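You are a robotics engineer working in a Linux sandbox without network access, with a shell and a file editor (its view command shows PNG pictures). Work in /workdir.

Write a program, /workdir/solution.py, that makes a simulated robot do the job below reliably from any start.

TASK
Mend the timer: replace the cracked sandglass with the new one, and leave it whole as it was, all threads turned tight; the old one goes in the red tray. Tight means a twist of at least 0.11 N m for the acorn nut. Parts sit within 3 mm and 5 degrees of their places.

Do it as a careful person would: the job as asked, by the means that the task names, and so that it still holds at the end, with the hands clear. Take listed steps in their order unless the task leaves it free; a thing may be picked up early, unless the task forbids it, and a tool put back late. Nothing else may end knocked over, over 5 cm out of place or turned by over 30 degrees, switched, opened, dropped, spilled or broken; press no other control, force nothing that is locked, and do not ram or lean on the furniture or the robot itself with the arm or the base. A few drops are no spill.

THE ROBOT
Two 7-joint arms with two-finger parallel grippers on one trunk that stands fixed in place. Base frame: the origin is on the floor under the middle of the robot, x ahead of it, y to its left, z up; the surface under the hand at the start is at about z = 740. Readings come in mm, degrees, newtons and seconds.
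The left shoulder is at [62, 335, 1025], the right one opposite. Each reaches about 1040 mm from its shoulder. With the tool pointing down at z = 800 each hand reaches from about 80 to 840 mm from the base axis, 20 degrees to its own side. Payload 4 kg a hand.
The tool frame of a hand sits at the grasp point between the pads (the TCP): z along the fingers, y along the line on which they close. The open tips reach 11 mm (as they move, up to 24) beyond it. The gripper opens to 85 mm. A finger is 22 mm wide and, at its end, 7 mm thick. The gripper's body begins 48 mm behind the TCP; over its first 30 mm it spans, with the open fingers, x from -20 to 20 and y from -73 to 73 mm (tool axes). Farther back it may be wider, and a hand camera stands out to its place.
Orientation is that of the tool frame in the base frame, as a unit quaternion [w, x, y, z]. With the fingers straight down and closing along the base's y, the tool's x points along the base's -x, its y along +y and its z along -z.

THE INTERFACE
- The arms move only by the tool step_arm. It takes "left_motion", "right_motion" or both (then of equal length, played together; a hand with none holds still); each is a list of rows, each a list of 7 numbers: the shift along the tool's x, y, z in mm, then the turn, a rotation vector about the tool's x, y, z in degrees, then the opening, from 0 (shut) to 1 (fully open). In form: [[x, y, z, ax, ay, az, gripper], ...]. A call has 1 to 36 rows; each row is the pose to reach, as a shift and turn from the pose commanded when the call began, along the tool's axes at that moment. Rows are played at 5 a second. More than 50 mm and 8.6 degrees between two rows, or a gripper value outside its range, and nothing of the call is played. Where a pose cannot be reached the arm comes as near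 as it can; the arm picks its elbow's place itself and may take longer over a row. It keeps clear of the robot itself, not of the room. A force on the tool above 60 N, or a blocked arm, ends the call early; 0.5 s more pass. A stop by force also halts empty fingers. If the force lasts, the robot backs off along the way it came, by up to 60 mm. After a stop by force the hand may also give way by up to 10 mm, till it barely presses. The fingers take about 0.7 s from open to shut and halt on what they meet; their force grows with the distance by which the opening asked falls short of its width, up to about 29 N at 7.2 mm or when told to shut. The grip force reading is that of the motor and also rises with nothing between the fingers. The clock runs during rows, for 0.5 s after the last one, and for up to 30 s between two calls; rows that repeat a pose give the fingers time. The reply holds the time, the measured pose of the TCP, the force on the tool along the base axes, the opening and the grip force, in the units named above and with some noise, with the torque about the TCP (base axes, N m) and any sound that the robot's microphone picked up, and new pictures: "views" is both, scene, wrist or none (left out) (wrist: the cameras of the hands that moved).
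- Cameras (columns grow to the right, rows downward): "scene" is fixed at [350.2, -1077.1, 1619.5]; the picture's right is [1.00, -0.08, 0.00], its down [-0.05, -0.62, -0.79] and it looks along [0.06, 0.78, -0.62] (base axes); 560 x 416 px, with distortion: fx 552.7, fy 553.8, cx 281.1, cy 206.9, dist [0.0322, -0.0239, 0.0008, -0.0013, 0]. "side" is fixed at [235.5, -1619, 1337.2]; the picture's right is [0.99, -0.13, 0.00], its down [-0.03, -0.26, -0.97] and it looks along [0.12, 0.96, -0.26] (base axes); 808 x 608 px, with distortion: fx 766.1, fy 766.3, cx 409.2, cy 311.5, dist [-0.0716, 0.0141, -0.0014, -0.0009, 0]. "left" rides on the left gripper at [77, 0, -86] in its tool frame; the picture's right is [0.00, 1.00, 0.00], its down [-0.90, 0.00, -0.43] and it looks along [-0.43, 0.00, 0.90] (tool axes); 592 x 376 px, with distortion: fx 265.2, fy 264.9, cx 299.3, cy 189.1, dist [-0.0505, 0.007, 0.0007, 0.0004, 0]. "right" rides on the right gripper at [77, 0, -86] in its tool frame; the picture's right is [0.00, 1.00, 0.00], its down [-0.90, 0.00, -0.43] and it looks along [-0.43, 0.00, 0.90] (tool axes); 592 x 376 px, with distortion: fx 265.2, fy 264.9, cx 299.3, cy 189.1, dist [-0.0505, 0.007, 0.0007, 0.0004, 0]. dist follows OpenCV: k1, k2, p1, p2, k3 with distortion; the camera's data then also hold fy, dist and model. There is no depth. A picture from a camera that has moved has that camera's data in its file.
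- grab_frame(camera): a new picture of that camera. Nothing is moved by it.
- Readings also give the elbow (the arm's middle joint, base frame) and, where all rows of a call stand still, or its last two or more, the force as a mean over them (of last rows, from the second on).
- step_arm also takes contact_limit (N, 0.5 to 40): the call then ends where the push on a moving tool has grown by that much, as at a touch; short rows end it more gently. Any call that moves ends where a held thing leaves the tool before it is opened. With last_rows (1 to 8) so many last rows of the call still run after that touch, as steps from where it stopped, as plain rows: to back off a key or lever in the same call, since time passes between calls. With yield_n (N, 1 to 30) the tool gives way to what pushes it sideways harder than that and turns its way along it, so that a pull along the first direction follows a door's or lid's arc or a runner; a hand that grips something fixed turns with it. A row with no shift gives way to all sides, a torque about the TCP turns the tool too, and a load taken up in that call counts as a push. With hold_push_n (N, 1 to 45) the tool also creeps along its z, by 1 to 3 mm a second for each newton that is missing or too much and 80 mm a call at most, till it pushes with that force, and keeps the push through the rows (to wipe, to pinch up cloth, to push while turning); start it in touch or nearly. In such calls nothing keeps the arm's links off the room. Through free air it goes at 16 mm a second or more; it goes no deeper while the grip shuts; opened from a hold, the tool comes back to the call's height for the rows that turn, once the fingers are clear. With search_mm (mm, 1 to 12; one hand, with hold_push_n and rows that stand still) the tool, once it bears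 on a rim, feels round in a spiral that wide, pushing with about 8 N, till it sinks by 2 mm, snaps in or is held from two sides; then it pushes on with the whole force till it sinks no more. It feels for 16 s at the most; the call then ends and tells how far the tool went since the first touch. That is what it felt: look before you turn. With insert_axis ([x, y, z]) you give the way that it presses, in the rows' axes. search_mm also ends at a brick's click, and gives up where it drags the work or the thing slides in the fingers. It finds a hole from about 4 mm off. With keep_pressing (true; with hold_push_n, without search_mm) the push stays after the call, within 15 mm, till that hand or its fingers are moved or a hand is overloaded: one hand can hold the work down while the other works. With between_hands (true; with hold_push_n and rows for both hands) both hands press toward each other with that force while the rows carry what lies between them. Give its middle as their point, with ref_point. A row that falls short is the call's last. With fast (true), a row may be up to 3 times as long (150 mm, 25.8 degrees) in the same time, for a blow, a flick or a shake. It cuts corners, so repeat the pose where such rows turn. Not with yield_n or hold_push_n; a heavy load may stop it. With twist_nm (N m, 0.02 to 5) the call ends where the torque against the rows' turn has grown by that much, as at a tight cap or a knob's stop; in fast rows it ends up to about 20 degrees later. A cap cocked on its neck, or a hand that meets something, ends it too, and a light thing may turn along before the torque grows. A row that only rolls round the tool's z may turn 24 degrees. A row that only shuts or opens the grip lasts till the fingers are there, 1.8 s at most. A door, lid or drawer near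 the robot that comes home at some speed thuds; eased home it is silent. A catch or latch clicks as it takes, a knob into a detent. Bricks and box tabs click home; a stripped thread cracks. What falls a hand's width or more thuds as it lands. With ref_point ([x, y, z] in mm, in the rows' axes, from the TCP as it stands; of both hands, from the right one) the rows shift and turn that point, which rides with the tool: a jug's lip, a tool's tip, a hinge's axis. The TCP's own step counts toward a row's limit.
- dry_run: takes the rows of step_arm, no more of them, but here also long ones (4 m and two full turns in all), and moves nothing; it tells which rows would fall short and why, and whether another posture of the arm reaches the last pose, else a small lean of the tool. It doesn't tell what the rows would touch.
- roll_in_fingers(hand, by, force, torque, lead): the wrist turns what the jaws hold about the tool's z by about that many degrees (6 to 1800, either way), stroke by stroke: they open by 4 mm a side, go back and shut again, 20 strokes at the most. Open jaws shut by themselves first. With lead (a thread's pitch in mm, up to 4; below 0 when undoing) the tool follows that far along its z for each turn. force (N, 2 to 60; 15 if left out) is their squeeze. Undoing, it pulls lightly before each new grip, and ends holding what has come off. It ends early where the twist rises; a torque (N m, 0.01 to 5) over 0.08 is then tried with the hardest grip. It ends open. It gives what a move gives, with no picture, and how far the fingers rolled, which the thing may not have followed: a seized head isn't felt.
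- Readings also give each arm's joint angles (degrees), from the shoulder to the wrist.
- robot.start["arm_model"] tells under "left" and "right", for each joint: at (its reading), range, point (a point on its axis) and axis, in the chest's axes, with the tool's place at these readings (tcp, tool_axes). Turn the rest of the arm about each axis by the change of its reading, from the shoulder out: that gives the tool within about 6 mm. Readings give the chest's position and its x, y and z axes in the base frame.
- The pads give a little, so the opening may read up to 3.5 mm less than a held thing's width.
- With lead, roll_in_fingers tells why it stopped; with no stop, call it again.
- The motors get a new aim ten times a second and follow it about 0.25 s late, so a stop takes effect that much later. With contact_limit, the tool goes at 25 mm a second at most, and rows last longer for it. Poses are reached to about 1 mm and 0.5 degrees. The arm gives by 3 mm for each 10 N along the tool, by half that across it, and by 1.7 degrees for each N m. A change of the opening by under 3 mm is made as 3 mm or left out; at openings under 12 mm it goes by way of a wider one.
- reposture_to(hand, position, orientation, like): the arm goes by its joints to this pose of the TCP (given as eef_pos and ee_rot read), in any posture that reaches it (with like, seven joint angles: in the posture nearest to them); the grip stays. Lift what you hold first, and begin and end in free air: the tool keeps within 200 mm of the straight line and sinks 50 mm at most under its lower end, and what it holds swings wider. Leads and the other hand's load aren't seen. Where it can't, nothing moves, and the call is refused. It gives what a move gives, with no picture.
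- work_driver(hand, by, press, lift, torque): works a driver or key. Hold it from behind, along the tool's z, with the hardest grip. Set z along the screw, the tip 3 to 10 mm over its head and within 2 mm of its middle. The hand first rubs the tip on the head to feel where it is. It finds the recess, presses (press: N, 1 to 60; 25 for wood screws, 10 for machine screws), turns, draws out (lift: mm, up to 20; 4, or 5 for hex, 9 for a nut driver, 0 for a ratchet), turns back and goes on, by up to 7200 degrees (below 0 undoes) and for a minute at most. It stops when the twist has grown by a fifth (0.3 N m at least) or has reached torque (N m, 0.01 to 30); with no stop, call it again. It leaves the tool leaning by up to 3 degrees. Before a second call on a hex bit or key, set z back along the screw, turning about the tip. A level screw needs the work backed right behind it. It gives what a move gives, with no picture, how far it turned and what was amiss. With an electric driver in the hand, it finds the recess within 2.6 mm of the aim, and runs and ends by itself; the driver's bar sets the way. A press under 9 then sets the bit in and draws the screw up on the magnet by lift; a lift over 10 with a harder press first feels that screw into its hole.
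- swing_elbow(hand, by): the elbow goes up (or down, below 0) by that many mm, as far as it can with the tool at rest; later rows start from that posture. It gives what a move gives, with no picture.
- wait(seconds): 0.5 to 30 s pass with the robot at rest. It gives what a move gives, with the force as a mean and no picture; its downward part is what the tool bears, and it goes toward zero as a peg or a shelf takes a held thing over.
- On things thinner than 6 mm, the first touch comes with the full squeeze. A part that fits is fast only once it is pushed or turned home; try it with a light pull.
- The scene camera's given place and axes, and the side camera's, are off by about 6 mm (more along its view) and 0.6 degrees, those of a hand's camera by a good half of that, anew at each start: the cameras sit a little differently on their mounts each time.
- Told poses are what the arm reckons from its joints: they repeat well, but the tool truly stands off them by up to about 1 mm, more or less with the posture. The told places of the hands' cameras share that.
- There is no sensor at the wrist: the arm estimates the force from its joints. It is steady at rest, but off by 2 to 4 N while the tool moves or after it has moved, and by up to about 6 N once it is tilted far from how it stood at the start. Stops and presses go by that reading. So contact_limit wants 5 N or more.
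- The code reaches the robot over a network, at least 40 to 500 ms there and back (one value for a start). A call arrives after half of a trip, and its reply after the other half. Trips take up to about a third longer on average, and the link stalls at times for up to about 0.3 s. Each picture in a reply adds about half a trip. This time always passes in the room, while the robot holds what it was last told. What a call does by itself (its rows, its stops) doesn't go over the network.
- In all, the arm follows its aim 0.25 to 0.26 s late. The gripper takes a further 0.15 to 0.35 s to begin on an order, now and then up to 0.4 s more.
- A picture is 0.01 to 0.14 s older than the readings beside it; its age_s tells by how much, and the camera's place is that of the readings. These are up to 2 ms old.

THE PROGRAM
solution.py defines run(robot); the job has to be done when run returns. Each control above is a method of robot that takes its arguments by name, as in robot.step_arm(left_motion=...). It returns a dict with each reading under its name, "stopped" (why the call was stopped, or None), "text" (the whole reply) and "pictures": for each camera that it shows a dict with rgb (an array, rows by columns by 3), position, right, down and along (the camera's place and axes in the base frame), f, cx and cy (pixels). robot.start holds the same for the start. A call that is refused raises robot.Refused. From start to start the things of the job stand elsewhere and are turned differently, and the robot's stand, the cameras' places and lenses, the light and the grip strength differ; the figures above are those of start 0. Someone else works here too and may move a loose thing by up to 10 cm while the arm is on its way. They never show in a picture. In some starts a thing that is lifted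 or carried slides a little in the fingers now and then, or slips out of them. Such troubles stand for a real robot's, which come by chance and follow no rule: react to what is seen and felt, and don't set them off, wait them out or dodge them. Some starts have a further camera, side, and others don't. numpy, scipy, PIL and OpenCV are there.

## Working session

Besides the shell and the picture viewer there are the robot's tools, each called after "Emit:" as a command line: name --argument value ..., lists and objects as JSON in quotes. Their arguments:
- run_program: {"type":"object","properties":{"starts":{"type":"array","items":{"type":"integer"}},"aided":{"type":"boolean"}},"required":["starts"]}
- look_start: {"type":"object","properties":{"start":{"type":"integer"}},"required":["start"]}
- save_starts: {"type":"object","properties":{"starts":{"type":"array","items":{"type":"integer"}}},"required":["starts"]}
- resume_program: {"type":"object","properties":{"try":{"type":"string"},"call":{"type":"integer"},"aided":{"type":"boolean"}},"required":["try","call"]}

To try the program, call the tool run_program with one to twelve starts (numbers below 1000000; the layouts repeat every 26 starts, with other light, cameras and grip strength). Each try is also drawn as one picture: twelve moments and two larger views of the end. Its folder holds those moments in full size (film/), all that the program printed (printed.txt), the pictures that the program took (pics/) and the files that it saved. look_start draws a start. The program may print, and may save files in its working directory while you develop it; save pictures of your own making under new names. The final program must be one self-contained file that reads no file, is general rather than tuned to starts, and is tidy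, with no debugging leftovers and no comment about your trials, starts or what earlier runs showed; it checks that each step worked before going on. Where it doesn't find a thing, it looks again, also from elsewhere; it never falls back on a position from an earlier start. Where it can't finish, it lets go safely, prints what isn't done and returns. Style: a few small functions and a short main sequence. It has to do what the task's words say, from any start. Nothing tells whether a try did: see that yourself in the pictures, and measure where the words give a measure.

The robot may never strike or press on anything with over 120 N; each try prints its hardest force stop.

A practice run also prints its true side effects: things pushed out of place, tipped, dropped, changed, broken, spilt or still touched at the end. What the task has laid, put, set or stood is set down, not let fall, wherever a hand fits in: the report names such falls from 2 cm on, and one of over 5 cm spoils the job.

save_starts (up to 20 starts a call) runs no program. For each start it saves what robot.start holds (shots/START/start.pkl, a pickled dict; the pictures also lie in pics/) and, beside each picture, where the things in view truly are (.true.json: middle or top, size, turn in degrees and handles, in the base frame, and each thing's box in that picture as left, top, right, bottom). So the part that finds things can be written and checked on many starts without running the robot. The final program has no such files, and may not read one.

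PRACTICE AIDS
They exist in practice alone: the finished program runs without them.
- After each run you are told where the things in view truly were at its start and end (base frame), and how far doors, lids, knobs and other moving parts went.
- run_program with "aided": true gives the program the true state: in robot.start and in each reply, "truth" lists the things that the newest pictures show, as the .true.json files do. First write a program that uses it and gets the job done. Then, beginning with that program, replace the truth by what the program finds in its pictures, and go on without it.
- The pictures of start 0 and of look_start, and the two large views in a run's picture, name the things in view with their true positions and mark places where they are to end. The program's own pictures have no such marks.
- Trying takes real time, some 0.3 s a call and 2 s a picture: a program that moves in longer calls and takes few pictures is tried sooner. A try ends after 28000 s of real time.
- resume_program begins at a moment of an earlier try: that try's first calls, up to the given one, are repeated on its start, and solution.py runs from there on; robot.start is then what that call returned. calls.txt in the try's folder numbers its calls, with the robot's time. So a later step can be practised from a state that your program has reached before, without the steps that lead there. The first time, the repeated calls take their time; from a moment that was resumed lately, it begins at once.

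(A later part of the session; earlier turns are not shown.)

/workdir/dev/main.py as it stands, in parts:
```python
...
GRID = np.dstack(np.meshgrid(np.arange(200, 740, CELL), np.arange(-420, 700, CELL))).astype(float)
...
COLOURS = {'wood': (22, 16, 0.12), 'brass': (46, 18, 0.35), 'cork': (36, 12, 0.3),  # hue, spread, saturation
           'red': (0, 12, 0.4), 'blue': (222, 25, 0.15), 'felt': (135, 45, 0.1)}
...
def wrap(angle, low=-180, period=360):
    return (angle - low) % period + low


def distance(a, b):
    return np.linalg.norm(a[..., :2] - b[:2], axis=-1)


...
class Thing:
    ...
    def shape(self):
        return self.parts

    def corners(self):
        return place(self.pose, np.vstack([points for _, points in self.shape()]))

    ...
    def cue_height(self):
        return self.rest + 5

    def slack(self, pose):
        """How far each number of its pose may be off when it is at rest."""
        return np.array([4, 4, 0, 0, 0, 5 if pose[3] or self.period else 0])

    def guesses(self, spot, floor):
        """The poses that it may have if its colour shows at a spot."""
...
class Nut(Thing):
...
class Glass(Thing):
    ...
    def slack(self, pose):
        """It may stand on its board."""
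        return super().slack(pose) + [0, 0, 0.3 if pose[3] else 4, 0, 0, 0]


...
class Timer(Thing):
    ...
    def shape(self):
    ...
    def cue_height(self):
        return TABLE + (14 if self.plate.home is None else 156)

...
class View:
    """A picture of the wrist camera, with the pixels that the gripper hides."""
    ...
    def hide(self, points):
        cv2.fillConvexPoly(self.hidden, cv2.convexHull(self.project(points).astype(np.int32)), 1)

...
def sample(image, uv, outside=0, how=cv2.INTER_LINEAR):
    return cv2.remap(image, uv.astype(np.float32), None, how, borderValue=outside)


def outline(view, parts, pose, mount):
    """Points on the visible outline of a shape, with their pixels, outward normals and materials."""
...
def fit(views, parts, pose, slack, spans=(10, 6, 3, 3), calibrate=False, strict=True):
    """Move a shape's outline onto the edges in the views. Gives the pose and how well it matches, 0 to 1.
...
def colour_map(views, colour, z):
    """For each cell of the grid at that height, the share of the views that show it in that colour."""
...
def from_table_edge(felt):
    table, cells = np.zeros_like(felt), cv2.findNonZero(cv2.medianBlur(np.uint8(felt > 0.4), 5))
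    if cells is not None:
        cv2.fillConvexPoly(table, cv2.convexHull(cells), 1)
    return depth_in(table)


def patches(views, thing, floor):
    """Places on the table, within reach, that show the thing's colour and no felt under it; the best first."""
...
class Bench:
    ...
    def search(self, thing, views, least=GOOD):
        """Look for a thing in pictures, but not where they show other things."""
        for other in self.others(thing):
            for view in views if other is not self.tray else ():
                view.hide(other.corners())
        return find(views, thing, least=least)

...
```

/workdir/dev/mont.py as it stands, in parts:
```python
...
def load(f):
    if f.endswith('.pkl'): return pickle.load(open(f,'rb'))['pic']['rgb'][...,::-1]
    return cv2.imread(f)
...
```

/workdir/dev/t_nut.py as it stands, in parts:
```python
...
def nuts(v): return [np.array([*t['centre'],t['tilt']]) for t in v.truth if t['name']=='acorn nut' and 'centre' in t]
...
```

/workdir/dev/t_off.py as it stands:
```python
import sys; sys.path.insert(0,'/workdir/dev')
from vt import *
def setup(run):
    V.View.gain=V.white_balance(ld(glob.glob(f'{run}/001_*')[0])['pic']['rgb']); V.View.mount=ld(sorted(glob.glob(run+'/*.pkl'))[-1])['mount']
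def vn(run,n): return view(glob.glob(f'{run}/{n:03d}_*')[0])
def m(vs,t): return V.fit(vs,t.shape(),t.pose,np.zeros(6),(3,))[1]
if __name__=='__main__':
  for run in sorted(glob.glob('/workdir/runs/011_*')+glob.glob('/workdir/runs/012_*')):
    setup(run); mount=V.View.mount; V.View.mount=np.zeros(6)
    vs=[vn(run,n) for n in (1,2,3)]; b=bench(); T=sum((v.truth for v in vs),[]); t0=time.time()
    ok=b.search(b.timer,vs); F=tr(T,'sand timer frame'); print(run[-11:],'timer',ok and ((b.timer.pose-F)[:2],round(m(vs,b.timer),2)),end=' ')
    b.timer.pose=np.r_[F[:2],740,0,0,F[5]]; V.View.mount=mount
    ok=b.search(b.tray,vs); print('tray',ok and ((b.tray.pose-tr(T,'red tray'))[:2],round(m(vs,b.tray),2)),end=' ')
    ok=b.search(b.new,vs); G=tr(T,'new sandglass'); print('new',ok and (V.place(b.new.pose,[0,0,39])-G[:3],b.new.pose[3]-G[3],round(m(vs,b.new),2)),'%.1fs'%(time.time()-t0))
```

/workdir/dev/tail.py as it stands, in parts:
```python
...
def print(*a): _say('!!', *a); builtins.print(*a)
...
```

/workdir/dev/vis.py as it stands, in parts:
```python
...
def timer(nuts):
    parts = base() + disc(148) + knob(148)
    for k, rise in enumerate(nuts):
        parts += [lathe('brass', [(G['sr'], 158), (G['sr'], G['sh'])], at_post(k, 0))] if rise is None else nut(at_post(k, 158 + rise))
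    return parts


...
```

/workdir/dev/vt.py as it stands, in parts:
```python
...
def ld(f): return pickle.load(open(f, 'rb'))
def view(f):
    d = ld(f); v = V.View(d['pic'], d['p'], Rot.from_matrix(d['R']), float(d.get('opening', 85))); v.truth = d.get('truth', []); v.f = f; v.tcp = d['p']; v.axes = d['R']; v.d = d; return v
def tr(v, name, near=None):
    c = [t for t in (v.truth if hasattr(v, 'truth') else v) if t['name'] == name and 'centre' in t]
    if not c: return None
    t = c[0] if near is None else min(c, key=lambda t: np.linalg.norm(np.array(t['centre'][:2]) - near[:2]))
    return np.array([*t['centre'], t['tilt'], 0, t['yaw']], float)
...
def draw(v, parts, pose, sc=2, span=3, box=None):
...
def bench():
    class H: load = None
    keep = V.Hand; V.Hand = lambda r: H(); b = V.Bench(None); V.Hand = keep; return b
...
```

```bash
cd /workdir; cat runs/015_start7/log.txt | grep -v zfit | cut -c1-190 | sed -n '/== screw_on/,$p' | head -70
```

```text
648 == screw_on 766
651  #68 spot acorn nut [ 619.5  470.6  750.5 -102.9] m 0.83 err [ 0.5 -1.4  0. ] tilt 0 hand [620.2 472.5 967. ] 242 -0 j3 25.3
651   room acorn nut 242 0 -> 19
651  take acorn nut wrist 242 lean 0 lies False
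660  #69 spot acorn nut [ 619.2  471.7  750.5 -102.9] m 0.82 err [ 0.2 -0.3  0. ] tilt 0 hand [619.3 469.2 815.6] 243 -0 j3 22.4
666  #70 held acorn nut [-0.4  0.  14.9] [750.5   0.    0. ] m 0.94 err [-0.1 -0.1  0. ] tilt 0
677  #71 held acorn nut [-0.4  0.  14.4] [951.7   0.2  -0.3] m 0.85 err [-0.2 -0.3  0.2] tilt 0
677  #71 spot timer [515.7  40.  739.9   2.2] m 0.79 err [-0.3 -0.  -0.1] tilt 0 dyaw -0.8 hand [514.7  40.1 966.1] 310 0 j3 28.8
680  #72 held acorn nut [-0.4  0.  13.2] [930.9   0.2   0. ] m 0.89 err [ 0.  -0.   1.4] tilt 0
680  find timer 1 0 >0.55 1.0s False
680  #72 spot timer [515.7  39.4 740.4   2.6] m 0.45 err [-0.3 -0.6  0.4] tilt 0 dyaw -0.4 hand [513.9  90.3 944.1] 305 -0 j3 28.9
682  #73 held acorn nut [-0.4  0.1 14.7] [919.3  -0.3   0. ] m 0.84 err [-0.1 -0.4 -0.2] tilt 0
682  find timer 1 0 >0.55 1.0s False
694  #74 held acorn nut [-0.4  0.1 14.7] [1115.8   -0.    -0.1] m 0.76 err [0.3 0.7 0.3] tilt 0
698  #75 held acorn nut [-0.4  0.1 14.6] [1114.8    0.    -0.2] m 0.95 err [0.1 0.4 0.3] tilt 0
700  #76 held acorn nut [-0.4  0.1 15. ] [1114.9   -0.1   -0.2] m 0.84 err [ 0.3  0.5 -0.6] tilt 0
700  find timer 3 0 >0.30 2.3s True [515.7  39.  740.7   0.    0.    2.5] m 0.55 err [-0.3 -1.   0.7] tilt 0 dyaw -0.5
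700  #76 spot timer [515.7  39.  740.7   2.5] m 0.84 err [-0.3 -1.   0.7] tilt 0 dyaw -0.5 hand [ 455.3  415.1 1129.9] 78 -0 j3 -1.5
710    stop [513.1, 88.3, 931.2] [-1.0, 0.6, 0.8] stopped in row 9 (left hand): the force on the tool changed by as much as was asked; the commanded pose now li 
715  #77 held acorn nut [-0.4  0.1 12.6] [917.9   0.1  -0.6] m 0.67 err [-0.4  1.7  1.4] tilt 1
725  #78 held acorn nut [-0.4  0.1  7.4] [958.    0.1  -0.4] m 0.49 err [-1.1  9.7 10.5] tilt 2
725  #78 spot timer [510.   36.  739.9   8.3] m 0.87 err [-0.   0.  -0.1] tilt 0 dyaw -0.7 hand [515.8  39.1 965.4] 310 0 j3 92.7
728  #79 held acorn nut [-0.4  0.1  7.1] [930.1   0.3  -0.1] m 0.52 err [-1.5  9.8  9.6] tilt 1
728  find timer 1 0 >0.55 1.0s False
728  #79 spot timer [509.9  35.5 739.9   8.1] m 0.40 err [-0.1 -0.5 -0.1] tilt 0 dyaw -0.9 hand [502.4  87.2 937.2] 305 -0 j3 93.2
731  #80 held acorn nut [-0.4  0.1  5. ] [925.3   0.    0. ] m 0.52 err [-0.9 10.7 11.8] tilt 19
731  find timer 1 0 >0.55 1.0s False
731  #80 spot timer [509.7  35.4 740.    9. ] m 0.44 err [-0.3 -0.6 -0. ] tilt 0 dyaw 0.0 hand [503.   85.1 930.3] 305 -0 j3 92.4
736    stop [502.5, 87.2, 921.9] [-0.2, 0.1, 2.1] stopped in row 9 (left hand): the force on the tool changed by as much as was asked; the commanded pose now li 
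740  #81 held acorn nut [-0.4  0.1  5. ] [916.9   0.5  -0.1] m 0.27 err [-14.   -1.5   5.4] tilt 30
750  #82 held acorn nut [-0.4  0.1  5. ] [959.4   0.2   0.7] m 0.19 err [-1.8 14.1  4.9] tilt 30
750  #82 spot timer [509.8  36.  740.3   8.6] m 0.83 err [-0.2  0.   0.3] tilt 0 dyaw -0.4 hand [510.1  35.4 964.4] 309 -1 j3 70.8
754  #83 held acorn nut [-0.4  0.1  5. ] [931.5  -0.   -0.1] m 0.17 err [-1.6 14.3  5. ] tilt 30
754  #83 spot timer [509.7  35.7 740.3   8.4] m 0.62 err [-0.3 -0.3  0.3] tilt 0 dyaw -0.6 hand [502.3  84.7 936.5] 305 -0 j3 70.9
755  #84 held acorn nut [-0.4  0.1  5. ] [920.9  -0.   -0.1] m 0.19 err [-1.7 14.4  5.4] tilt 30
755  find timer 1 0 >0.55 1.0s False
767  #85 held acorn nut [-0.4  0.1  5. ] [1124.6   -0.1   -0.2] m 0.27 err [-14.6   0.2   5.1] tilt 30
770  #86 held acorn nut [-0.4  0.1  5. ] [1125.6    0.1   -0.6] m 0.24 err [  0.1 -14.3   5.1] tilt 29
773  #87 held acorn nut [-0.4  0.1  5. ] [1124.5    0.    -0.3] m 0.12 err [ -0.7 -14.1   5. ] tilt 30
773  find timer 3 0 >0.30 2.5s True [510.3  35.3 741.    0.    0.    8.6] m 0.61 err [ 0.3 -0.7  1. ] tilt 0 dyaw -0.4
773  #87 spot timer [510.3  35.3 741.    8.6] m 0.12 err [ 0.3 -0.7  1. ] tilt 0 dyaw -0.4 hand [ 490.3  329.5 1129.5] 90 0 j3 36.4
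783    stop [502.9, 85.7, 922.1] [0.7, 0.5, 0.5] stopped in row 9 (left hand): the force on the tool changed by as much as was asked; the commanded pose now li 
787  #88 held acorn nut [-0.4  0.1  5. ] [916.9   0.1  -0.6] m 0.29 err [-2.7 14.9  5.4] tilt 29
799  #89 held acorn nut [-0.4  0.1  5. ] [959.9   0.2  -0.9] m 0.24 err [-1.1 14.3  4.4] tilt 29
799  #89 spot timer [509.8  36.2 740.3   8.3] m 0.82 err [-0.2  0.2  0.3] tilt 0 dyaw -0.7 hand [509.8  34.7 964.9] 309 1 j3 93.7
802  #90 held acorn nut [-0.4  0.1  5. ] [930.3   0.2   0.2] m 0.20 err [-1.3 14.4  5.8] tilt 30
802  find timer 1 0 >0.57 1.0s False
802  #90 spot timer [509.7  35.7 740.3   8.9] m 0.47 err [-0.3 -0.3  0.3] tilt 0 dyaw -0.1 hand [504.6  85.8 935.3] 305 -0 j3 93.6
804  #91 held acorn nut [-0.4  0.1  3.1] [922.4   0.2   0.2] m 0.30 err [-1.9 14.1  6.9] tilt 30
804  find timer 1 0 >0.55 0.9s False
816  #92 held acorn nut [-0.4  0.1  3.1] [1127.3   -0.1   -0.2] m 0.25 err [-15.1   0.2   6.8] tilt 30
820  #93 held acorn nut [-0.4  0.  -1.9] [1132.1   -0.1   -0.3] m 0.36 err [ -0.  -14.   12.6] tilt 29
822  #94 held acorn nut [-0.4  0.  -2.5] [1132.8   -0.1   -0.3] m 0.31 err [ -0.1 -14.8  12.3] tilt 30
822  find timer 3 0 >0.30 2.3s True [510.1  35.2 741.    0.    0.    8. ] m 0.62 err [ 0.1 -0.8  1. ] tilt 0 dyaw -1.0
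822  #94 spot timer [510.1  35.2 741.    8. ] m 0.31 err [ 0.1 -0.8  1. ] tilt 0 dyaw -1.0 hand [ 523.9  415.8 1130.3] 80 0 j3 61.6
831    stop [502.1, 83.1, 921.9] [-0.3, 0.1, 3.2] stopped in row 4 (left hand): the force on the tool changed by as much as was asked; the commanded pose now li 
836  #95 held acorn nut [-0.4  0.  -3.2] [925.2  -0.1  -0.7] m 0.45 err [-2.3 14.1 12.7] tilt 29
847  #96 held acorn nut [-0.4  0.  -3. ] [967.9   0.2  -0.8] m 0.39 err [-1.6 14.9 12.4] tilt 30
847  #96 spot timer [510.1  35.8 740.    8.3] m 0.72 err [ 0.1 -0.2  0. ] tilt 0 dyaw -0.7 hand [510.3  35.3 964.9] 309 1 j3 93.9
851  #97 held acorn nut [-0.4  0.  -2.8] [929.7   0.1   0.3] m 0.40 err [-1.5 14.5 13.2] tilt 31
851  #97 spot timer [509.8  35.4 740.2   7.7] m 0.58 err [-0.2 -0.6  0.2] tilt 0 dyaw -1.3 hand [502.4  85.9 926.9] 305 -0 j3 93.2
853  #98 held acorn nut [-0.4  0.  -3.4] [925.2   0.1  -0.4] m 0.45 err [-1.8 14.5 13.7] tilt 30
853  find timer 1 0 >0.60 0.9s False
853  #98 spot timer [509.7  35.3 740.5   7.7] m 0.50 err [-0.3 -0.7  0.5] tilt 0 dyaw -1.3 hand [502.1  84.9 921.8] 305 0 j3 93.6
856    stop [502.3, 84.6, 921.9] [0.2, 0.3, 2.5] stopped in row 5 (left hand): the force on the tool changed by as much as was asked; the commanded pose now li 
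861  #99 held acorn nut [-0.4  0.  -3.5] [925.5   0.6  -0.5] m 0.50 err [-14.6  -1.8  13. ] tilt 30
868 !! screw_on: the acorn nut does not go into its place
884  #100 held acorn nut [-0.4  0.  -3.5] [1132.7    0.4   -0.5] m 0.30 err [-15.3   0.4  14.2] tilt 30
888  #101 held acorn nut [-0.4  0.  -3.2] [1131.9    0.1   -0.2] m 0.37 err [ -0.5 -14.9  13.4] tilt 30
890  #102 held acorn nut [-0.4  0.  -2.3] [1132.2    0.1   -0.2] m 0.47 err [ -0.7 -14.4  12.7] tilt 30
```

```bash
cd /workdir; awk '$2>150 && $2<205' runs/015_start0/calls.txt | cut -c1-260 | head -40; sed -n 1,5p runs/015_start0/calls.txt | cut -c1-200
```

```text
76 152.9 s step_arm
77 154.7 s step_arm
78 156.7 s step_arm
79 158.8 s wait
80 160.0 s step_arm
81 164.3 s step_arm
82 168.8 s reposture_to
83 170.8 s step_arm
84 170.9 s grab_frame
85 175.5 s step_arm
86 175.6 s grab_frame
87 176.7 s step_arm
88 176.7 s grab_frame
89 178.2 s step_arm
90 178.3 s grab_frame
91 179.5 s step_arm
92 184.4 s step_arm
93 185.6 s step_arm
94 189.9 s step_arm
95 190.0 s grab_frame
96 192.7 s step_arm
97 194.7 s step_arm
98 194.7 s grab_frame
99 198.2 s step_arm
100 198.2 s grab_frame
101 200.7 s step_arm
102 200.8 s grab_frame
1 2.8 s step_arm
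2 7.7 s step_arm
3 9.6 s reposture_to
4 14.6 s step_arm
5 14.7 s grab_frame
```

```bash
cd /workdir; cat > solution.py <<'EOF'
import numpy as np
def show(tag, r):
    t = r.get('truth', [])
    print(tag, r['left_eef_pos'], r['left_force'], r['left_ft_torque'], r['left_opening'], (r['stopped'] or '')[:60], [(x['name'][:5], x['centre'], x['yaw'], x['tilt']) for x in t if 'centre' in x and (x['name'] == 'sand timer frame' or (x['name'] == 'acorn nut' and x['centre'][1] > -10 and x['centre'][2] > 910))])
def run(robot):
    show('start', robot.start)
    show('grip', robot.step_arm(left_motion=[[0]*7], views='wrist'))
    for k in range(6):
        show(f'roll {k}', robot.step_arm(left_motion=[[0, 0, -a/360, 0, 0, -a, 0] for a in (12, 24, 36, 48)], views='wrist'))
    show('pull', robot.step_arm(left_motion=[[0, 0, -a, 0, 0, 0, 0] for a in (2, 4, 6, 8, 8)], contact_limit=6, views='wrist'))
EOF
```

```text
(no output)
```

Emit:
resume_program --try "015_start0" --call 90 --aided true

```text
start 0: the program ran to its end; ended at 189 s after 8 calls; force stops 0; side effects: timer nut is still touched; picture: runs/016_start0/film.png
truly, at the start (base frame, mm): sand timer frame middle [346.0, -36.0, 823.0], turned -133.0 degrees; new sandglass middle [542.0, 189.0, 813.0], turned 55.0 degrees; timer top plate middle [346.0, -36.0, 904.0], turned -133.0 degrees; acorn nut middle [382.0, -71.0, 909.0], turned -133.0 degrees; acorn nut middle [357.0, 12.0, 909.0], turned -133.0 degrees; acorn nut middle [298.0, -51.0, 909.0], turned -133.0 degrees; cracked sandglass middle [346.0, -36.0, 823.0], turned -133.0 degrees; red tray top [473.0, -296.0, 744.0], turned -90.0 degrees; red tray middle [473.0, -296.0, 755.0], turned -90.0 degrees; glass board middle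 [492.0, 192.0, 744.0], turned -80.0 degrees
truly, at the end (base frame, mm): sand timer frame middle [348.0, -33.0, 823.0], turned -133.0 degrees; new sandglass middle [542.0, 189.0, 813.0], turned 55.0 degrees; timer top plate middle [347.0, -33.0, 904.0], turned -133.0 degrees; acorn nut middle [384.0, -67.0, 909.0], turned -133.0 degrees; acorn nut middle [359.0, 15.0, 915.0], turned 15.0 degrees; acorn nut middle [300.0, -48.0, 909.0], turned -133.0 degrees; cracked sandglass middle [348.0, -33.0, 823.0], turned -134.0 degrees; red tray top [473.0, -296.0, 744.0], turned -90.0 degrees; glass board middle [492.0, 192.0, 744.0], turned -80.0 degrees; red tray middle [473.0, -296.0, 755.0], turned -90.0 degrees
start [358.3, 15.1, 929.3] [2.7, 3.0, 1.0] [-0.34, 0.41, 0.2] 32.8  [('sand ', [347.0, -34.0, 823.0], -133.0, 0), ('acorn', [358.0, 15.0, 915.0], 8.0, 0)]
grip [358.4, 15.2, 929.5] [2.9, 3.3, 1.5] [-0.32, 0.43, 0.2] 20.3  [('sand ', [347.0, -34.0, 823.0], -133.0, 0), ('acorn', [358.0, 15.0, 915.0], 8.0, 0)]
roll 0 [358.3, 15.6, 929.3] [1.4, 0.9, 0.2] [0.04, 0.13, -0.12] 20.9  [('sand ', [347.0, -34.0, 823.0], -133.0, 0), ('acorn', [358.0, 15.0, 915.0], 9.0, 0)]
roll 1 [358.0, 15.5, 929.2] [-0.1, 4.4, 0.7] [-0.43, 0.46, -0.11] 20.3  [('sand ', [347.0, -34.0, 823.0], -133.0, 0), ('acorn', [358.0, 15.0, 915.0], 9.0, 0)]
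roll 2 [358.9, 14.5, 929.3] [1.2, -0.1, 3.9] [-0.11, 0.28, -0.1] 20.9  [('sand ', [347.0, -34.0, 823.0], -134.0, 0), ('acorn', [359.0, 15.0, 915.0], 9.0, 0)]
roll 3 [358.6, 15.4, 929.5] [0.2, 3.3, 0.8] [-0.4, -0.05, -0.18] 20.9  [('sand ', [347.0, -34.0, 823.0], -133.0, 0), ('acorn', [359.0, 15.0, 915.0], 9.0, 0)]
roll 4 [358.4, 15.5, 929.6] [1.1, 3.6, 0.6] [-0.07, 0.36, -0.03] 20.3  [('sand ', [347.0, -34.0, 823.0], -133.0, 0), ('acorn', [359.0, 15.0, 915.0], 9.0, 0)]
roll 5 [358.3, 15.5, 929.7] [0.7, 1.8, 0.5] [-0.02, 0.27, -0.15] 20.9  [('sand ', [347.0, -34.0, 823.0], -133.0, 0), ('acorn', [359.0, 15.0, 915.0], 9.0, 0)]
pull [358.3, 15.5, 929.8] [-0.3, 0.2, -0.2] [0.16, -0.02, 0.15] 20.9 stopped in row 3 (left hand): the force on the tool changed  [('sand ', [348.0, -33.0, 823.0], -133.0, 0), ('acorn', [359.0, 15.0, 915.0], 15.0, 0)]
```

```bash
cd /workdir; cat > /tmp/head.py <<'EOF'
import numpy as np
def show(tag, r):
    t = r.get('truth', [])
    print(tag, r['left_eef_pos'], r['left_force'][2], r['left_ft_torque'][2], r['left_joint angles'][6], (r['stopped'] or '')[:20], [(x['centre'], x['yaw']) for x in t if 'centre' in x and (x['name'] == 'sand timer frame' or (x['name'] == 'acorn nut' and x['centre'][1] > -10 and x['centre'][2] > 910))])
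def roll(robot, ang, dz=None):
    n = int(abs(ang) / 12); dz = ang / 360 if dz is None else dz
    show(f'roll {ang}', robot.step_arm(left_motion=[[0, 0, dz * k / n, 0, 0, ang * k / n, 0] for k in range(1, n + 1)], views='wrist'))
def pull(robot): show('pull', robot.step_arm(left_motion=[[0, 0, -a, 0, 0, 0, 0] for a in (2, 4, 6, 8, 8)], contact_limit=6, views='wrist'))
EOF
cat /tmp/head.py > solution.py; cat >> solution.py <<'EOF'
def run(robot):
    robot.step_arm(left_motion=[[0, 0, 0, 0, 0, -a, 0.39] for a in range(20, 181, 20)])
    show('grip', robot.step_arm(left_motion=[[0]*7], views='wrist'))
    roll(robot, 60); roll(robot, 60); roll(robot, -60); roll(robot, -60); roll(robot, -60); roll(robot, -48); pull(robot)
EOF
```

```text
(no output)
```

Emit:
resume_program --try "015_start0" --call 90 --aided true

```text
start 0: the program ran to its end; ended at 194 s after 9 calls; force stops 0; side effects: timer nut is still touched; picture: runs/017_start0/film.png
truly, at the start (base frame, mm): sand timer frame middle [346.0, -36.0, 823.0], turned -133.0 degrees; new sandglass middle [542.0, 189.0, 813.0], turned 55.0 degrees; timer top plate middle [346.0, -36.0, 904.0], turned -133.0 degrees; acorn nut middle [382.0, -71.0, 909.0], turned -133.0 degrees; acorn nut middle [357.0, 12.0, 909.0], turned -133.0 degrees; acorn nut middle [298.0, -51.0, 909.0], turned -133.0 degrees; cracked sandglass middle [346.0, -36.0, 823.0], turned -133.0 degrees; red tray top [473.0, -296.0, 744.0], turned -90.0 degrees; red tray middle [473.0, -296.0, 755.0], turned -90.0 degrees; glass board middle [492.0, 192.0, 744.0], turned -80.0 degrees
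truly, at the end (base frame, mm): sand timer frame middle [347.0, -34.0, 823.0], turned -133.0 degrees; new sandglass middle [542.0, 189.0, 813.0], turned 55.0 degrees; timer top plate middle [347.0, -34.0, 904.0], turned -133.0 degrees; acorn nut middle [383.0, -68.0, 909.0], turned -133.0 degrees; acorn nut middle [359.0, 14.0, 923.0], turned 115.0 degrees; acorn nut middle [299.0, -48.0, 909.0], turned -133.0 degrees; cracked sandglass middle [347.0, -34.0, 823.0], turned -133.0 degrees; red tray top [473.0, -296.0, 744.0], turned -90.0 degrees; glass board middle [492.0, 192.0, 744.0], turned -80.0 degrees; red tray middle [473.0, -296.0, 755.0], turned -90.0 degrees
grip [358.4, 15.0, 929.0] 0.3 0.16 16.9  [([347.0, -34.0, 823.0], -133.0), ([358.0, 15.0, 915.0], 8.0)]
roll 60 [358.3, 15.1, 928.8] 3.9 0.04 69.1  [([347.0, -34.0, 823.0], -133.0), ([359.0, 15.0, 915.0], -53.0)]
roll 60 [358.1, 15.0, 928.7] 1.4 0.07 119.0  [([347.0, -34.0, 823.0], -133.0), ([359.0, 15.0, 914.0], -113.0)]
roll -60 [358.3, 15.0, 928.9] 0.8 0.09 68.8  [([347.0, -34.0, 823.0], -133.0), ([359.0, 15.0, 915.0], -53.0)]
roll -60 [358.3, 14.5, 929.1] 2.3 0.09 16.8  [([347.0, -34.0, 823.0], -133.0), ([359.0, 14.0, 915.0], 7.0)]
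roll -60 [358.9, 15.0, 929.7] 0.6 0.06 -37.0  [([347.0, -34.0, 823.0], -133.0), ([359.0, 15.0, 915.0], 67.0)]
roll -48 [358.7, 15.3, 929.3] 3.1 0.04 -81.4  [([347.0, -34.0, 823.0], -133.0), ([359.0, 15.0, 915.0], 115.0)]
pull [358.9, 14.9, 937.6] 1.0 -0.16 -84.8  [([347.0, -34.0, 823.0], -133.0), ([359.0, 14.0, 923.0], 115.0)]
```

```bash
cd /workdir; ls runs/015_start10/*.pkl | sed -n 17,24p; cat > /tmp/a.py <<'EOF'
import sys; sys.path.insert(0,'/workdir/dev')
from t_off import *
ims=[]
run='/workdir/runs/015_start10'; setup(run); b=bench()
import os
for f in sorted(glob.glob(run+'/*.pkl'))[17:22]:
    v=view(f); print(os.path.basename(f), v.tcp)
v=[view(f) for f in sorted(glob.glob(run+'/*.pkl')) if abs(ld(f)['p'][2]-1060)<5][0]; print(v.f)
nut=b.nuts[2]; nut.pose=np.array([568,-13,908.5,0,0,0]); print(V.fit([v],nut.shape(),nut.pose,[4,4,0,0,0,0]))
ims.append(draw(v,nut.shape(),nut.pose,sc=4,box=(200,100,200,170)))
sh=V.colour_map([v],'brass',nut.cue_height()+158); print(list(V.patches([v],nut,158)))
hsv=cv2.cvtColor(v.rgb,cv2.COLOR_RGB2HSV); mm=((abs(V.wrap(hsv[...,0]-46))<18)&(hsv[...,1]>.35)).astype(np.uint8)*255
ims.append(cv2.cvtColor(cv2.resize(mm[100:270,200:400],None,fx=4,fy=4),cv2.COLOR_GRAY2BGR))
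show(ims,2)
EOF
OMP_NUM_THREADS=1 python3 /tmp/a.py; grep -h "acorn nut" runs/01[245]_*/log.txt | grep -E "spot|find" | grep err | python3 -c "
import sys,re,numpy as np
T={};
for l in sys.stdin:
    m=float(re.search(r' m (\d\.\d+)',l)[1]); e=np.array(re.search(r'err \[(.*?)\]',l)[1].split(),float)
    k=('find'+re.search(r'nut (\d)',l)[1] if ' find ' in l else 'spot', np.linalg.norm(e)<5); T.setdefault(k,[]).append(m)
for k,v in T.items(): print(k,len(v),sorted(v)[:22] if k[1] else sorted(v)[-22:])
"
```

```text
runs/015_start10/017_unscrew.pkl
runs/015_start10/018_unscrew.pkl
runs/015_start10/019_unscrew.pkl
runs/015_start10/020_unscrew.pkl
runs/015_start10/021_unscrew.pkl
runs/015_start10/022_unscrew.pkl
runs/015_start10/023_unscrew.pkl
runs/015_start10/024_unscrew.pkl
018_unscrew.pkl [562.7 -27.9 929.5]
019_unscrew.pkl [ 574.4   20.8 1060.9]
020_unscrew.pkl [573.   20.8 964.6]
021_unscrew.pkl [ 363.8  -74.3 1130.5]
022_unscrew.pkl [ 435.1  145.3 1129.2]
/workdir/runs/015_start10/019_unscrew.pkl
(array([566.8 , -12.29, 908.5 ,   0.  ,   0.  ,   0.  ]), np.float64(0.6223474471484388))
[array([540.,  52.]), array([568., -12.]), array([620.,  32.]), array([628.,  40.]), array([568., -24.]), array([548.,  44.])]
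('spot', np.True_) 203 [0.04, 0.07, 0.24, 0.27, 0.36, 0.39, 0.48, 0.52, 0.55, 0.55, 0.58, 0.63, 0.65, 0.66, 0.67, 0.68, 0.68, 0.68, 0.68, 0.69, 0.7, 0.72]
('spot', np.False_) 41 [0.44, 0.44, 0.44, 0.45, 0.47, 0.47, 0.47, 0.48, 0.48, 0.48, 0.49, 0.51, 0.51, 0.51, 0.61, 0.69, 0.76, 0.77, 0.78, 0.81, 0.83, 0.89]
('find1', np.True_) 9 [0.63, 0.77, 0.86, 0.87, 0.89, 0.9, 0.92, 0.93, 0.94]
('find1', np.False_) 15 [0.49, 0.56, 0.59, 0.6, 0.6, 0.61, 0.62, 0.62, 0.66, 0.7, 0.76, 0.77, 0.79, 0.83, 0.89]
('find3', np.False_) 7 [0.43, 0.51, 0.53, 0.55, 0.55, 0.57, 0.78]
('find3', np.True_) 4 [0.51, 0.62, 0.67, 0.85]
```

View /tmp/m.png

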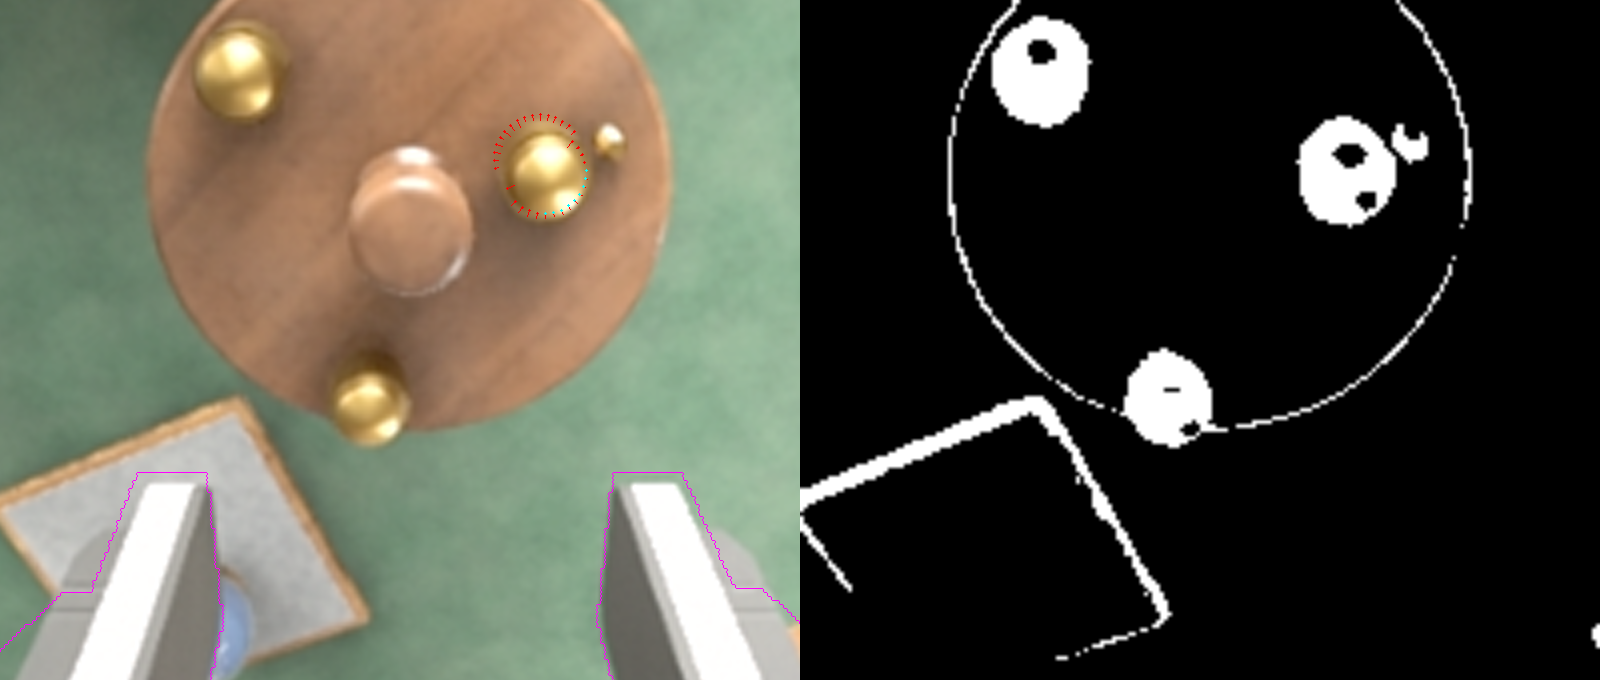

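```bash
cd /workdir; cat > dev/t_blob.py <<'EOF'
import sys; sys.path.insert(0,'/workdir/dev')
from t_off import *
from multiprocessing import Pool
import os
def patches(views, thing, floor):
    share, felt = V.colour_map(views, thing.colour, thing.cue_height() + floor), V.colour_map(views, 'felt', V.TABLE + floor)
    size, usable = thing.radius / V.CELL, (V.from_table_edge(felt) > 8) & (V.distance(V.GRID, V.SHOULDER) < 860)
    score = cv2.GaussianBlur(share, (0, 0), 0.6 * size) - cv2.GaussianBlur(share, (0, 0), 1.2 * size)
    score *= (1 - cv2.GaussianBlur(felt, (0, 0), 0.5 * size)) * usable
    for _ in range(6):
        if score.max() > 0.03:
            spot = V.GRID.reshape(-1, 2)[score.argmax()]; s = score.max()
            score[V.distance(V.GRID, spot) < thing.radius] = 0
            yield spot, s
def ring(views, thing):
    out = []
    for v in views:
        hue, spread, sat = V.COLOURS['brass']; hsv = cv2.cvtColor(v.rgb, cv2.COLOR_RGB2HSV)
        mk = ((abs(V.wrap(hsv[..., 0] - hue)) < spread) & (hsv[..., 1] > sat)).astype(np.float32)
        _, uv, n, _ = V.outline(v, thing.shape(), thing.pose, V.View.mount)
        if len(uv): a = V.sample(mk, uv[:, None] + n[:, None] * [[-2.5], [2.5]]); out.append(a[:, 0] * (1 - a[:, 1]))
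    return np.concatenate(out).mean() if out else 0
def job(run):
    setup(run); fs = sorted(glob.glob(run + '/*.pkl')); ds = [ld(f) for f in fs]; res = []; groups = []
    for i, d in enumerate(ds):
        if 'calib' in fs[i]: continue
        if i + 2 < len(ds) and all(ds[i + k]['p'][2] > 1120 for k in range(3)): groups.append(fs[i:i + 3])
        elif abs(d['p'][2] - 965) < 3 and not d['load'] and 'screw_on' in fs[i] and i % 2: groups.append([fs[i]])
    for g in groups[:7]:
        vs = [view(f) for f in g]; T = sum((v.truth for v in vs), []); b = bench(); F = tr(T, 'sand timer frame')
        if vs[0].d['load']:
            for v in vs:
                t = V.Nut(0) if 'nut' in v.d['load'][0] else b.new; t.pose = v.d['load'][1]; v.hide(t.corners())
        if F is not None:
            b.timer.pose = np.r_[F[:2], 740, 0, 0, F[5]]
            for v in vs: v.hide(b.timer.corners())
        nuts = [np.array(t['centre']) for t in T if t['name'] == 'acorn nut' and 'centre' in t and t['centre'][2] < 770]
        nut = V.Nut(0)
        for spot, s in patches(vs, nut, 0):
            fits = [V.fit(vs, nut.shape(), q, 2 * nut.slack(q), (12, 8, 4)) for q in nut.guesses(spot, 0)]
            pose = max(fits, key=lambda r: r[1])[0]; nut.pose, m = V.fit(vs, nut.shape(), pose, nut.slack(pose))
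            true = any(np.linalg.norm(n[:2] - nut.pose[:2]) < 5 for n in nuts)
            res.append((len(g), true, round(float(s), 2), round(float(m), 2), round(float(ring(vs, nut)), 2), g[0][14:], nut.pose[:2].round()))
    return res
if __name__ == '__main__':
    R = sum(Pool(8).map(job, sorted(glob.glob('/workdir/runs/01[45]_*'))), [])
    pickle.dump(R, open('/tmp/blob.pkl', 'wb'))
    for n in 1, 3:
        for true in True, False:
            a = np.array([r[2:5] for r in R if r[0] == n and r[1] == true and r[3] > .3])
            print(n, true, len(a)); print(np.quantile(a, [0, .03, .1, .25, .5, .75, .9, .97, 1], axis=0).T)
EOF
nproc; time OMP_NUM_THREADS=1 python3 dev/t_blob.py
```

```text
2
1 True 73
[[0.12 0.13 0.18 0.35 0.39 0.41 0.42 0.43 0.43]
 [0.44 0.53 0.7  0.77 0.86 0.89 0.92 0.93 0.93]
 [0.67 0.75 0.83 0.89 0.95 1.   1.   1.   1.  ]]
1 False 152
[[0.03 0.11 0.13 0.14 0.17 0.23 0.32 0.38 0.42]
 [0.31 0.31 0.33 0.37 0.45 0.5  0.55 0.6  0.72]
 [0.   0.03 0.12 0.2  0.31 0.4  0.52 0.63 1.  ]]
3 True 50
[[0.18 0.29 0.33 0.33 0.36 0.37 0.39 0.41 0.41]
 [0.44 0.45 0.5  0.61 0.81 0.86 0.88 0.92 0.94]
 [0.52 0.65 0.72 0.79 0.85 0.93 0.97 0.99 1.  ]]
3 False 296
[[0.08 0.1  0.12 0.14 0.19 0.26 0.33 0.37 0.42]
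 [0.31 0.32 0.35 0.38 0.44 0.5  0.55 0.59 0.74]
 [0.   0.02 0.1  0.2  0.36 0.51 0.6  0.72 0.99]]
real	1m32.282s
user	2m55.338s
sys	0m1.311s
```

```bash
cd /workdir; python3 - <<'EOF'
import pickle, numpy as np
R=pickle.load(open('/tmp/blob.pkl','rb'))
for n in 1,3:
    T=sorted([r for r in R if r[0]==n and r[1]],key=lambda r:r[3]+r[4])[:6]; F=sorted([r for r in R if r[0]==n and not r[1]],key=lambda r:-r[3]-r[4])[:9]
    for r in T+F: print(r, round((r[3]+r[4])/2,2))
EOF
```

```text
(1, True, 0.23, 0.0, 0.59, '014_start52/068_screw_on.pkl', array([380., 160.])) 0.29
(1, True, 0.13, 0.44, 0.67, '015_start30/084_screw_on.pkl', array([588., 258.])) 0.56
(1, True, 0.42, 0.52, 0.86, '014_start52/066_screw_on.pkl', array([520.,  36.])) 0.69
(1, True, 0.39, 0.68, 0.83, '015_start24/110_screw_on.pkl', array([442., 267.])) 0.76
(1, True, 0.42, 0.52, 1.0, '015_start57/074_screw_on.pkl', array([560., 133.])) 0.76
(1, True, 0.4, 0.7, 0.85, '015_start8/090_screw_on.pkl', array([619., 484.])) 0.77
(1, False, 0.37, 0.72, 1.0, '014_start65/098_screw_on.pkl', array([401., 124.])) 0.86
(1, False, 0.23, 0.55, 0.79, '015_start57/074_screw_on.pkl', array([ 461., -231.])) 0.67
(1, False, 0.33, 0.64, 0.62, '014_start68/104_screw_on.pkl', array([ 396., -326.])) 0.63
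(1, False, 0.42, 0.54, 0.68, '014_start61/110_screw_on.pkl', array([ 530., -277.])) 0.61
(1, False, 0.29, 0.52, 0.68, '014_start61/110_screw_on.pkl', array([ 529., -281.])) 0.6
(1, False, 0.28, 0.54, 0.64, '015_start57/092_screw_on.pkl', array([ 472., -233.])) 0.59
(1, False, 0.16, 0.58, 0.54, '014_start33/120_screw_on.pkl', array([591., 255.])) 0.56
(1, False, 0.15, 0.6, 0.52, '014_start63/096_screw_on.pkl', array([517., 364.])) 0.56
(1, False, 0.15, 0.67, 0.45, '015_start24/110_screw_on.pkl', array([ 578., -110.])) 0.56
(3, True, 0.33, 0.48, 0.52, '014_start58/080_insert_new_glass.pkl', array([ 347., -122.])) 0.5
(3, True, 0.33, 0.44, 0.68, '014_start58/091_insert_new_glass.pkl', array([ 348., -122.])) 0.56
(3, True, 0.33, 0.52, 0.64, '014_start58/080_insert_new_glass.pkl', array([ 372., -179.])) 0.58
(3, True, 0.36, 0.48, 0.68, '015_start30/086_screw_on.pkl', array([485., -79.])) 0.58
(3, True, 0.33, 0.44, 0.83, '014_start58/060_insert_new_glass.pkl', array([ 371., -178.])) 0.64
(3, True, 0.33, 0.46, 0.81, '014_start58/075_insert_new_glass.pkl', array([ 376., -180.])) 0.64
(3, False, 0.37, 0.74, 0.99, '015_start8/078_screw_on.pkl', array([617., 479.])) 0.86
(3, False, 0.37, 0.68, 0.91, '015_start8/078_screw_on.pkl', array([620., 393.])) 0.8
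(3, False, 0.29, 0.58, 0.73, '015_start7/074_screw_on.pkl', array([ 621., -219.])) 0.66
(3, False, 0.23, 0.54, 0.72, '015_start7/108_screw_on.pkl', array([ 615., -217.])) 0.63
(3, False, 0.39, 0.47, 0.78, '014_start73/132_screw_on.pkl', array([ 487., -217.])) 0.62
(3, False, 0.34, 0.54, 0.71, '015_start7/108_screw_on.pkl', array([ 615., -216.])) 0.62
(3, False, 0.35, 0.56, 0.68, '014_start58/085_insert_new_glass.pkl', array([ 526., -257.])) 0.62
(3, False, 0.35, 0.48, 0.76, '014_start58/060_insert_new_glass.pkl', array([ 525., -256.])) 0.62
(3, False, 0.4, 0.58, 0.66, '014_start63/104_screw_on.pkl', array([446., -52.])) 0.62
```

```bash
cd /workdir; grep -B3 -A3 "slipped out" runs/01[1-4]_*/log.txt | grep -v -E "zfit|room|SOUND" | cut -c6-190 | grep -E "stop|slipped|find|spot acorn" | head -50
```

```text
012_start24/log.txt-515    stop [432.3, 82.9, 786.0] [0.8, 0.8, 0.1] stopped in row 4 (left hand): the held thing left the tool; the commanded pose is now the measured one 
012_start24/log.txt:515 !! unscrew: the acorn nut slipped out of the fingers
012_start73/log.txt-790  #100 spot acorn nut [ 467.1  -91.7  750.4 -167.5] m 0.93 err [-0.9  0.3 -0.1] tilt 0 hand [466.8 -91.4 814.5] 180 0 j3 -7.6
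012_start73/log.txt-797    stop [467.5, -92.7, 847.3] [1.4, 0.7, -1.6] stopped in row 5 (left hand): the held thing left the tool; the commanded pose is now the measured one 
012_start73/log.txt:797 !! screw_on: the acorn nut slipped out of the fingers
012_start73/log.txt-807  #102 spot acorn nut [ 477.1  -77.2  750.5 -167.6] m 0.81 err [-0.9  0.8 -0. ] tilt 0 hand [467.2 -92.7 964.7] 180 -0 j3 -9.4
012_start73/log.txt-808  #103 spot acorn nut [ 477.6  -77.   750.5 -167.6] m 0.85 err [-0.4  1.  -0. ] tilt 0 hand [477.2 -76.2 965.3] 180 -0 j3 -9.1
012_start73/log.txt-819    stop [477.4, -78.1, 912.5] [0.9, 0.9, -1.1] stopped in row 8 (left hand): the held thing left the tool; the commanded pose is now the measured one 
012_start73/log.txt:819 !! screw_on: the acorn nut slipped out of the fingers
012_start73/log.txt-828  #106 spot acorn nut [ 420.7 -114.   750.5 -167.6] m 0.19 err [-6.3 -3.  -0. ] tilt 90 hand [477.9 -78.1 963.8] 180 -0 j3 -7.8
012_start73/log.txt-829  #107 spot acorn nut [ 422.9 -111.9  750.5 -167.6] m 0.52 err [-4.1 -0.9 -0. ] tilt 90 hand [ 420.1 -113.2  966.4] 180 -0 j3 -9.7
012_start73/log.txt-832  #108 spot acorn nut [ 421.4 -111.1  750.5 -167.6] m 0.51 err [-5.6 -0.1 -0. ] tilt 90 hand [ 422.8 -111.7  814.9] 180 0 j3 -8.6
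012_start73/log.txt-839    stop [421.9, -110.5, 841.3] [0.2, 1.3, -1.0] stopped in row 4 (left hand): the held thing left the tool; the commanded pose is now the measured one 
012_start73/log.txt:839 !! screw_on: the acorn nut slipped out of the fingers
014_start24/log.txt-558    stop [432.2, 136.1, 965.2] [-0.2, -0.1, -2.1] stopped in row 22 (left hand): the held thing left the tool; the commanded pose is now the measured one 
014_start24/log.txt:558 !! unscrew: the acorn nut slipped out of the fingers
014_start24/log.txt-566  find acorn nut 1 0 >0.50 0.1s True [ 486.8  203.4  750.5    0.     0.  -151.9] m 0.90 err [-0.2  1.4  0. ] tilt 0
014_start24/log.txt-566  #44 spot acorn nut [ 486.8  203.4  750.5 -151.9] m 0.93 err [-0.2  1.4  0. ] tilt 0 hand [431.8 136.4 965.3] 180 0 j3 -3.4
014_start24/log.txt-568  #45 spot acorn nut [ 486.2  202.9  750.5 -151.9] m 0.80 err [-0.8  0.9  0. ] tilt 0 hand [486.6 203.4 964.7] 180 -0 j3 1.0
014_start33/log.txt-812  #88 spot acorn nut [ 485.1  367.7  750.5 -101.7] m 0.89 err [-0.9  0.7  0. ] tilt 0 hand [484.1 369.  815.7] 180 -0 j3 42.9
014_start33/log.txt-820    stop [485.6, 367.6, 787.5] [-0.7, -2.2, -0.7] stopped in row 10 (left hand): the held thing left the tool; the commanded pose is now the measured one 
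014_start33/log.txt:820 !! screw_on: the acorn nut slipped out of the fingers
014_start33/log.txt-833  find acorn nut 1 0 >0.50 0.1s True [ 473.3  369.7  750.5    0.     0.  -101.8] m 0.92 err [-1.7  0.7  0. ] tilt 0
014_start33/log.txt-833  #90 spot acorn nut [ 473.3  369.7  750.5 -101.8] m 0.92 err [-1.7  0.7  0. ] tilt 0 hand [484.9 367.1 964.6] 180 -0 j3 13.1
014_start33/log.txt-834  #91 spot acorn nut [ 473.5  369.7  750.5 -101.8] m 0.83 err [-1.5  0.7  0. ] tilt 0 hand [473.1 369.4 966. ] 180 0 j3 13.4
014_start44/log.txt-235    stop [419.1, 100.0, 965.1] [-0.1, 0.6, 0.4] stopped in row 20 (left hand): the held thing left the tool; the commanded pose is now the measured one 
014_start44/log.txt:235 !! unscrew: the acorn nut slipped out of the fingers
014_start44/log.txt-243  find acorn nut 1 0 >0.50 0.9s True [317.6 424.8 750.5  90.    0.  207. ] m 0.49 err [-354.6  252.2 -158.5] tilt 0
014_start44/log.txt-243  #21 spot acorn nut [317.6 424.8 750.5 207. ] m 0.37 err [-354.6  252.2 -158.5] tilt 0 hand [419.  100.4 965.2] 180 0 j3 -2.6
014_start65/log.txt-828  #82 spot acorn nut [ 395.6   39.6  750.5 -159.9] m 0.89 err [-0.4  0.6  0. ] tilt 0 hand [395.8  41.  815.5] 180 -0 j3 18.9
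014_start65/log.txt-838    stop [395.9, 39.5, 867.6] [-0.3, 1.2, 1.2] stopped in row 5 (left hand): the held thing left the tool; the commanded pose is now the measured one 
014_start65/log.txt:838 !! screw_on: the acorn nut slipped out of the fingers
014_start65/log.txt-847  #84 spot acorn nut [ 395.4   37.9  750.5 -159.9] m 0.81 err [-0.6 -0.1  0. ] tilt 0 hand [396.1  39.2 964.9] 180 -0 j3 -5.2
014_start73/log.txt-1230    stop [517.3, 28.7, 964.8] [-0.4, 0.8, -0.7] stopped in row 10 (left hand): the held thing left the tool; the commanded pose is now the measured one 
014_start73/log.txt:1230 !! screw_on: the acorn nut slipped out of the fingers
014_start73/log.txt-1280    stop [504.5, 2.6, 927.4] [0.0, 0.6, -0.2] stopped in row 8 (left hand): the held thing left the tool; the commanded pose is now the measured one 
014_start73/log.txt:1280 !! screw_on: the acorn nut slipped out of the fingers
014_start73/log.txt-1382    stop [515.1, 451.4, 965.0] [0.9, -0.3, 0.4] stopped in row 10 (left hand): the held thing left the tool; the commanded pose is now the measured one 
014_start73/log.txt:1382 !! screw_on: the acorn nut slipped out of the fingers
014_start73/log.txt-1391  find acorn nut 1 0 >0.50 0.2s True [456.1 506.2 750.5   0.    0.    0. ] m 0.86 err [-0.9  0.2  0. ] tilt 0
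014_start73/log.txt-1391  #142 spot acorn nut [456.1 506.2 750.5   0. ] m 0.86 err [-0.9  0.2  0. ] tilt 0 hand [514.2 451.9 964.1] 180 0 j3 16.1
014_start73/log.txt-1394  #143 spot acorn nut [456.1 506.1 750.5   0. ] m 0.89 err [-0.9  0.1  0. ] tilt 0 hand [455.5 505.4 965.1] 180 -0 j3 19.5
```

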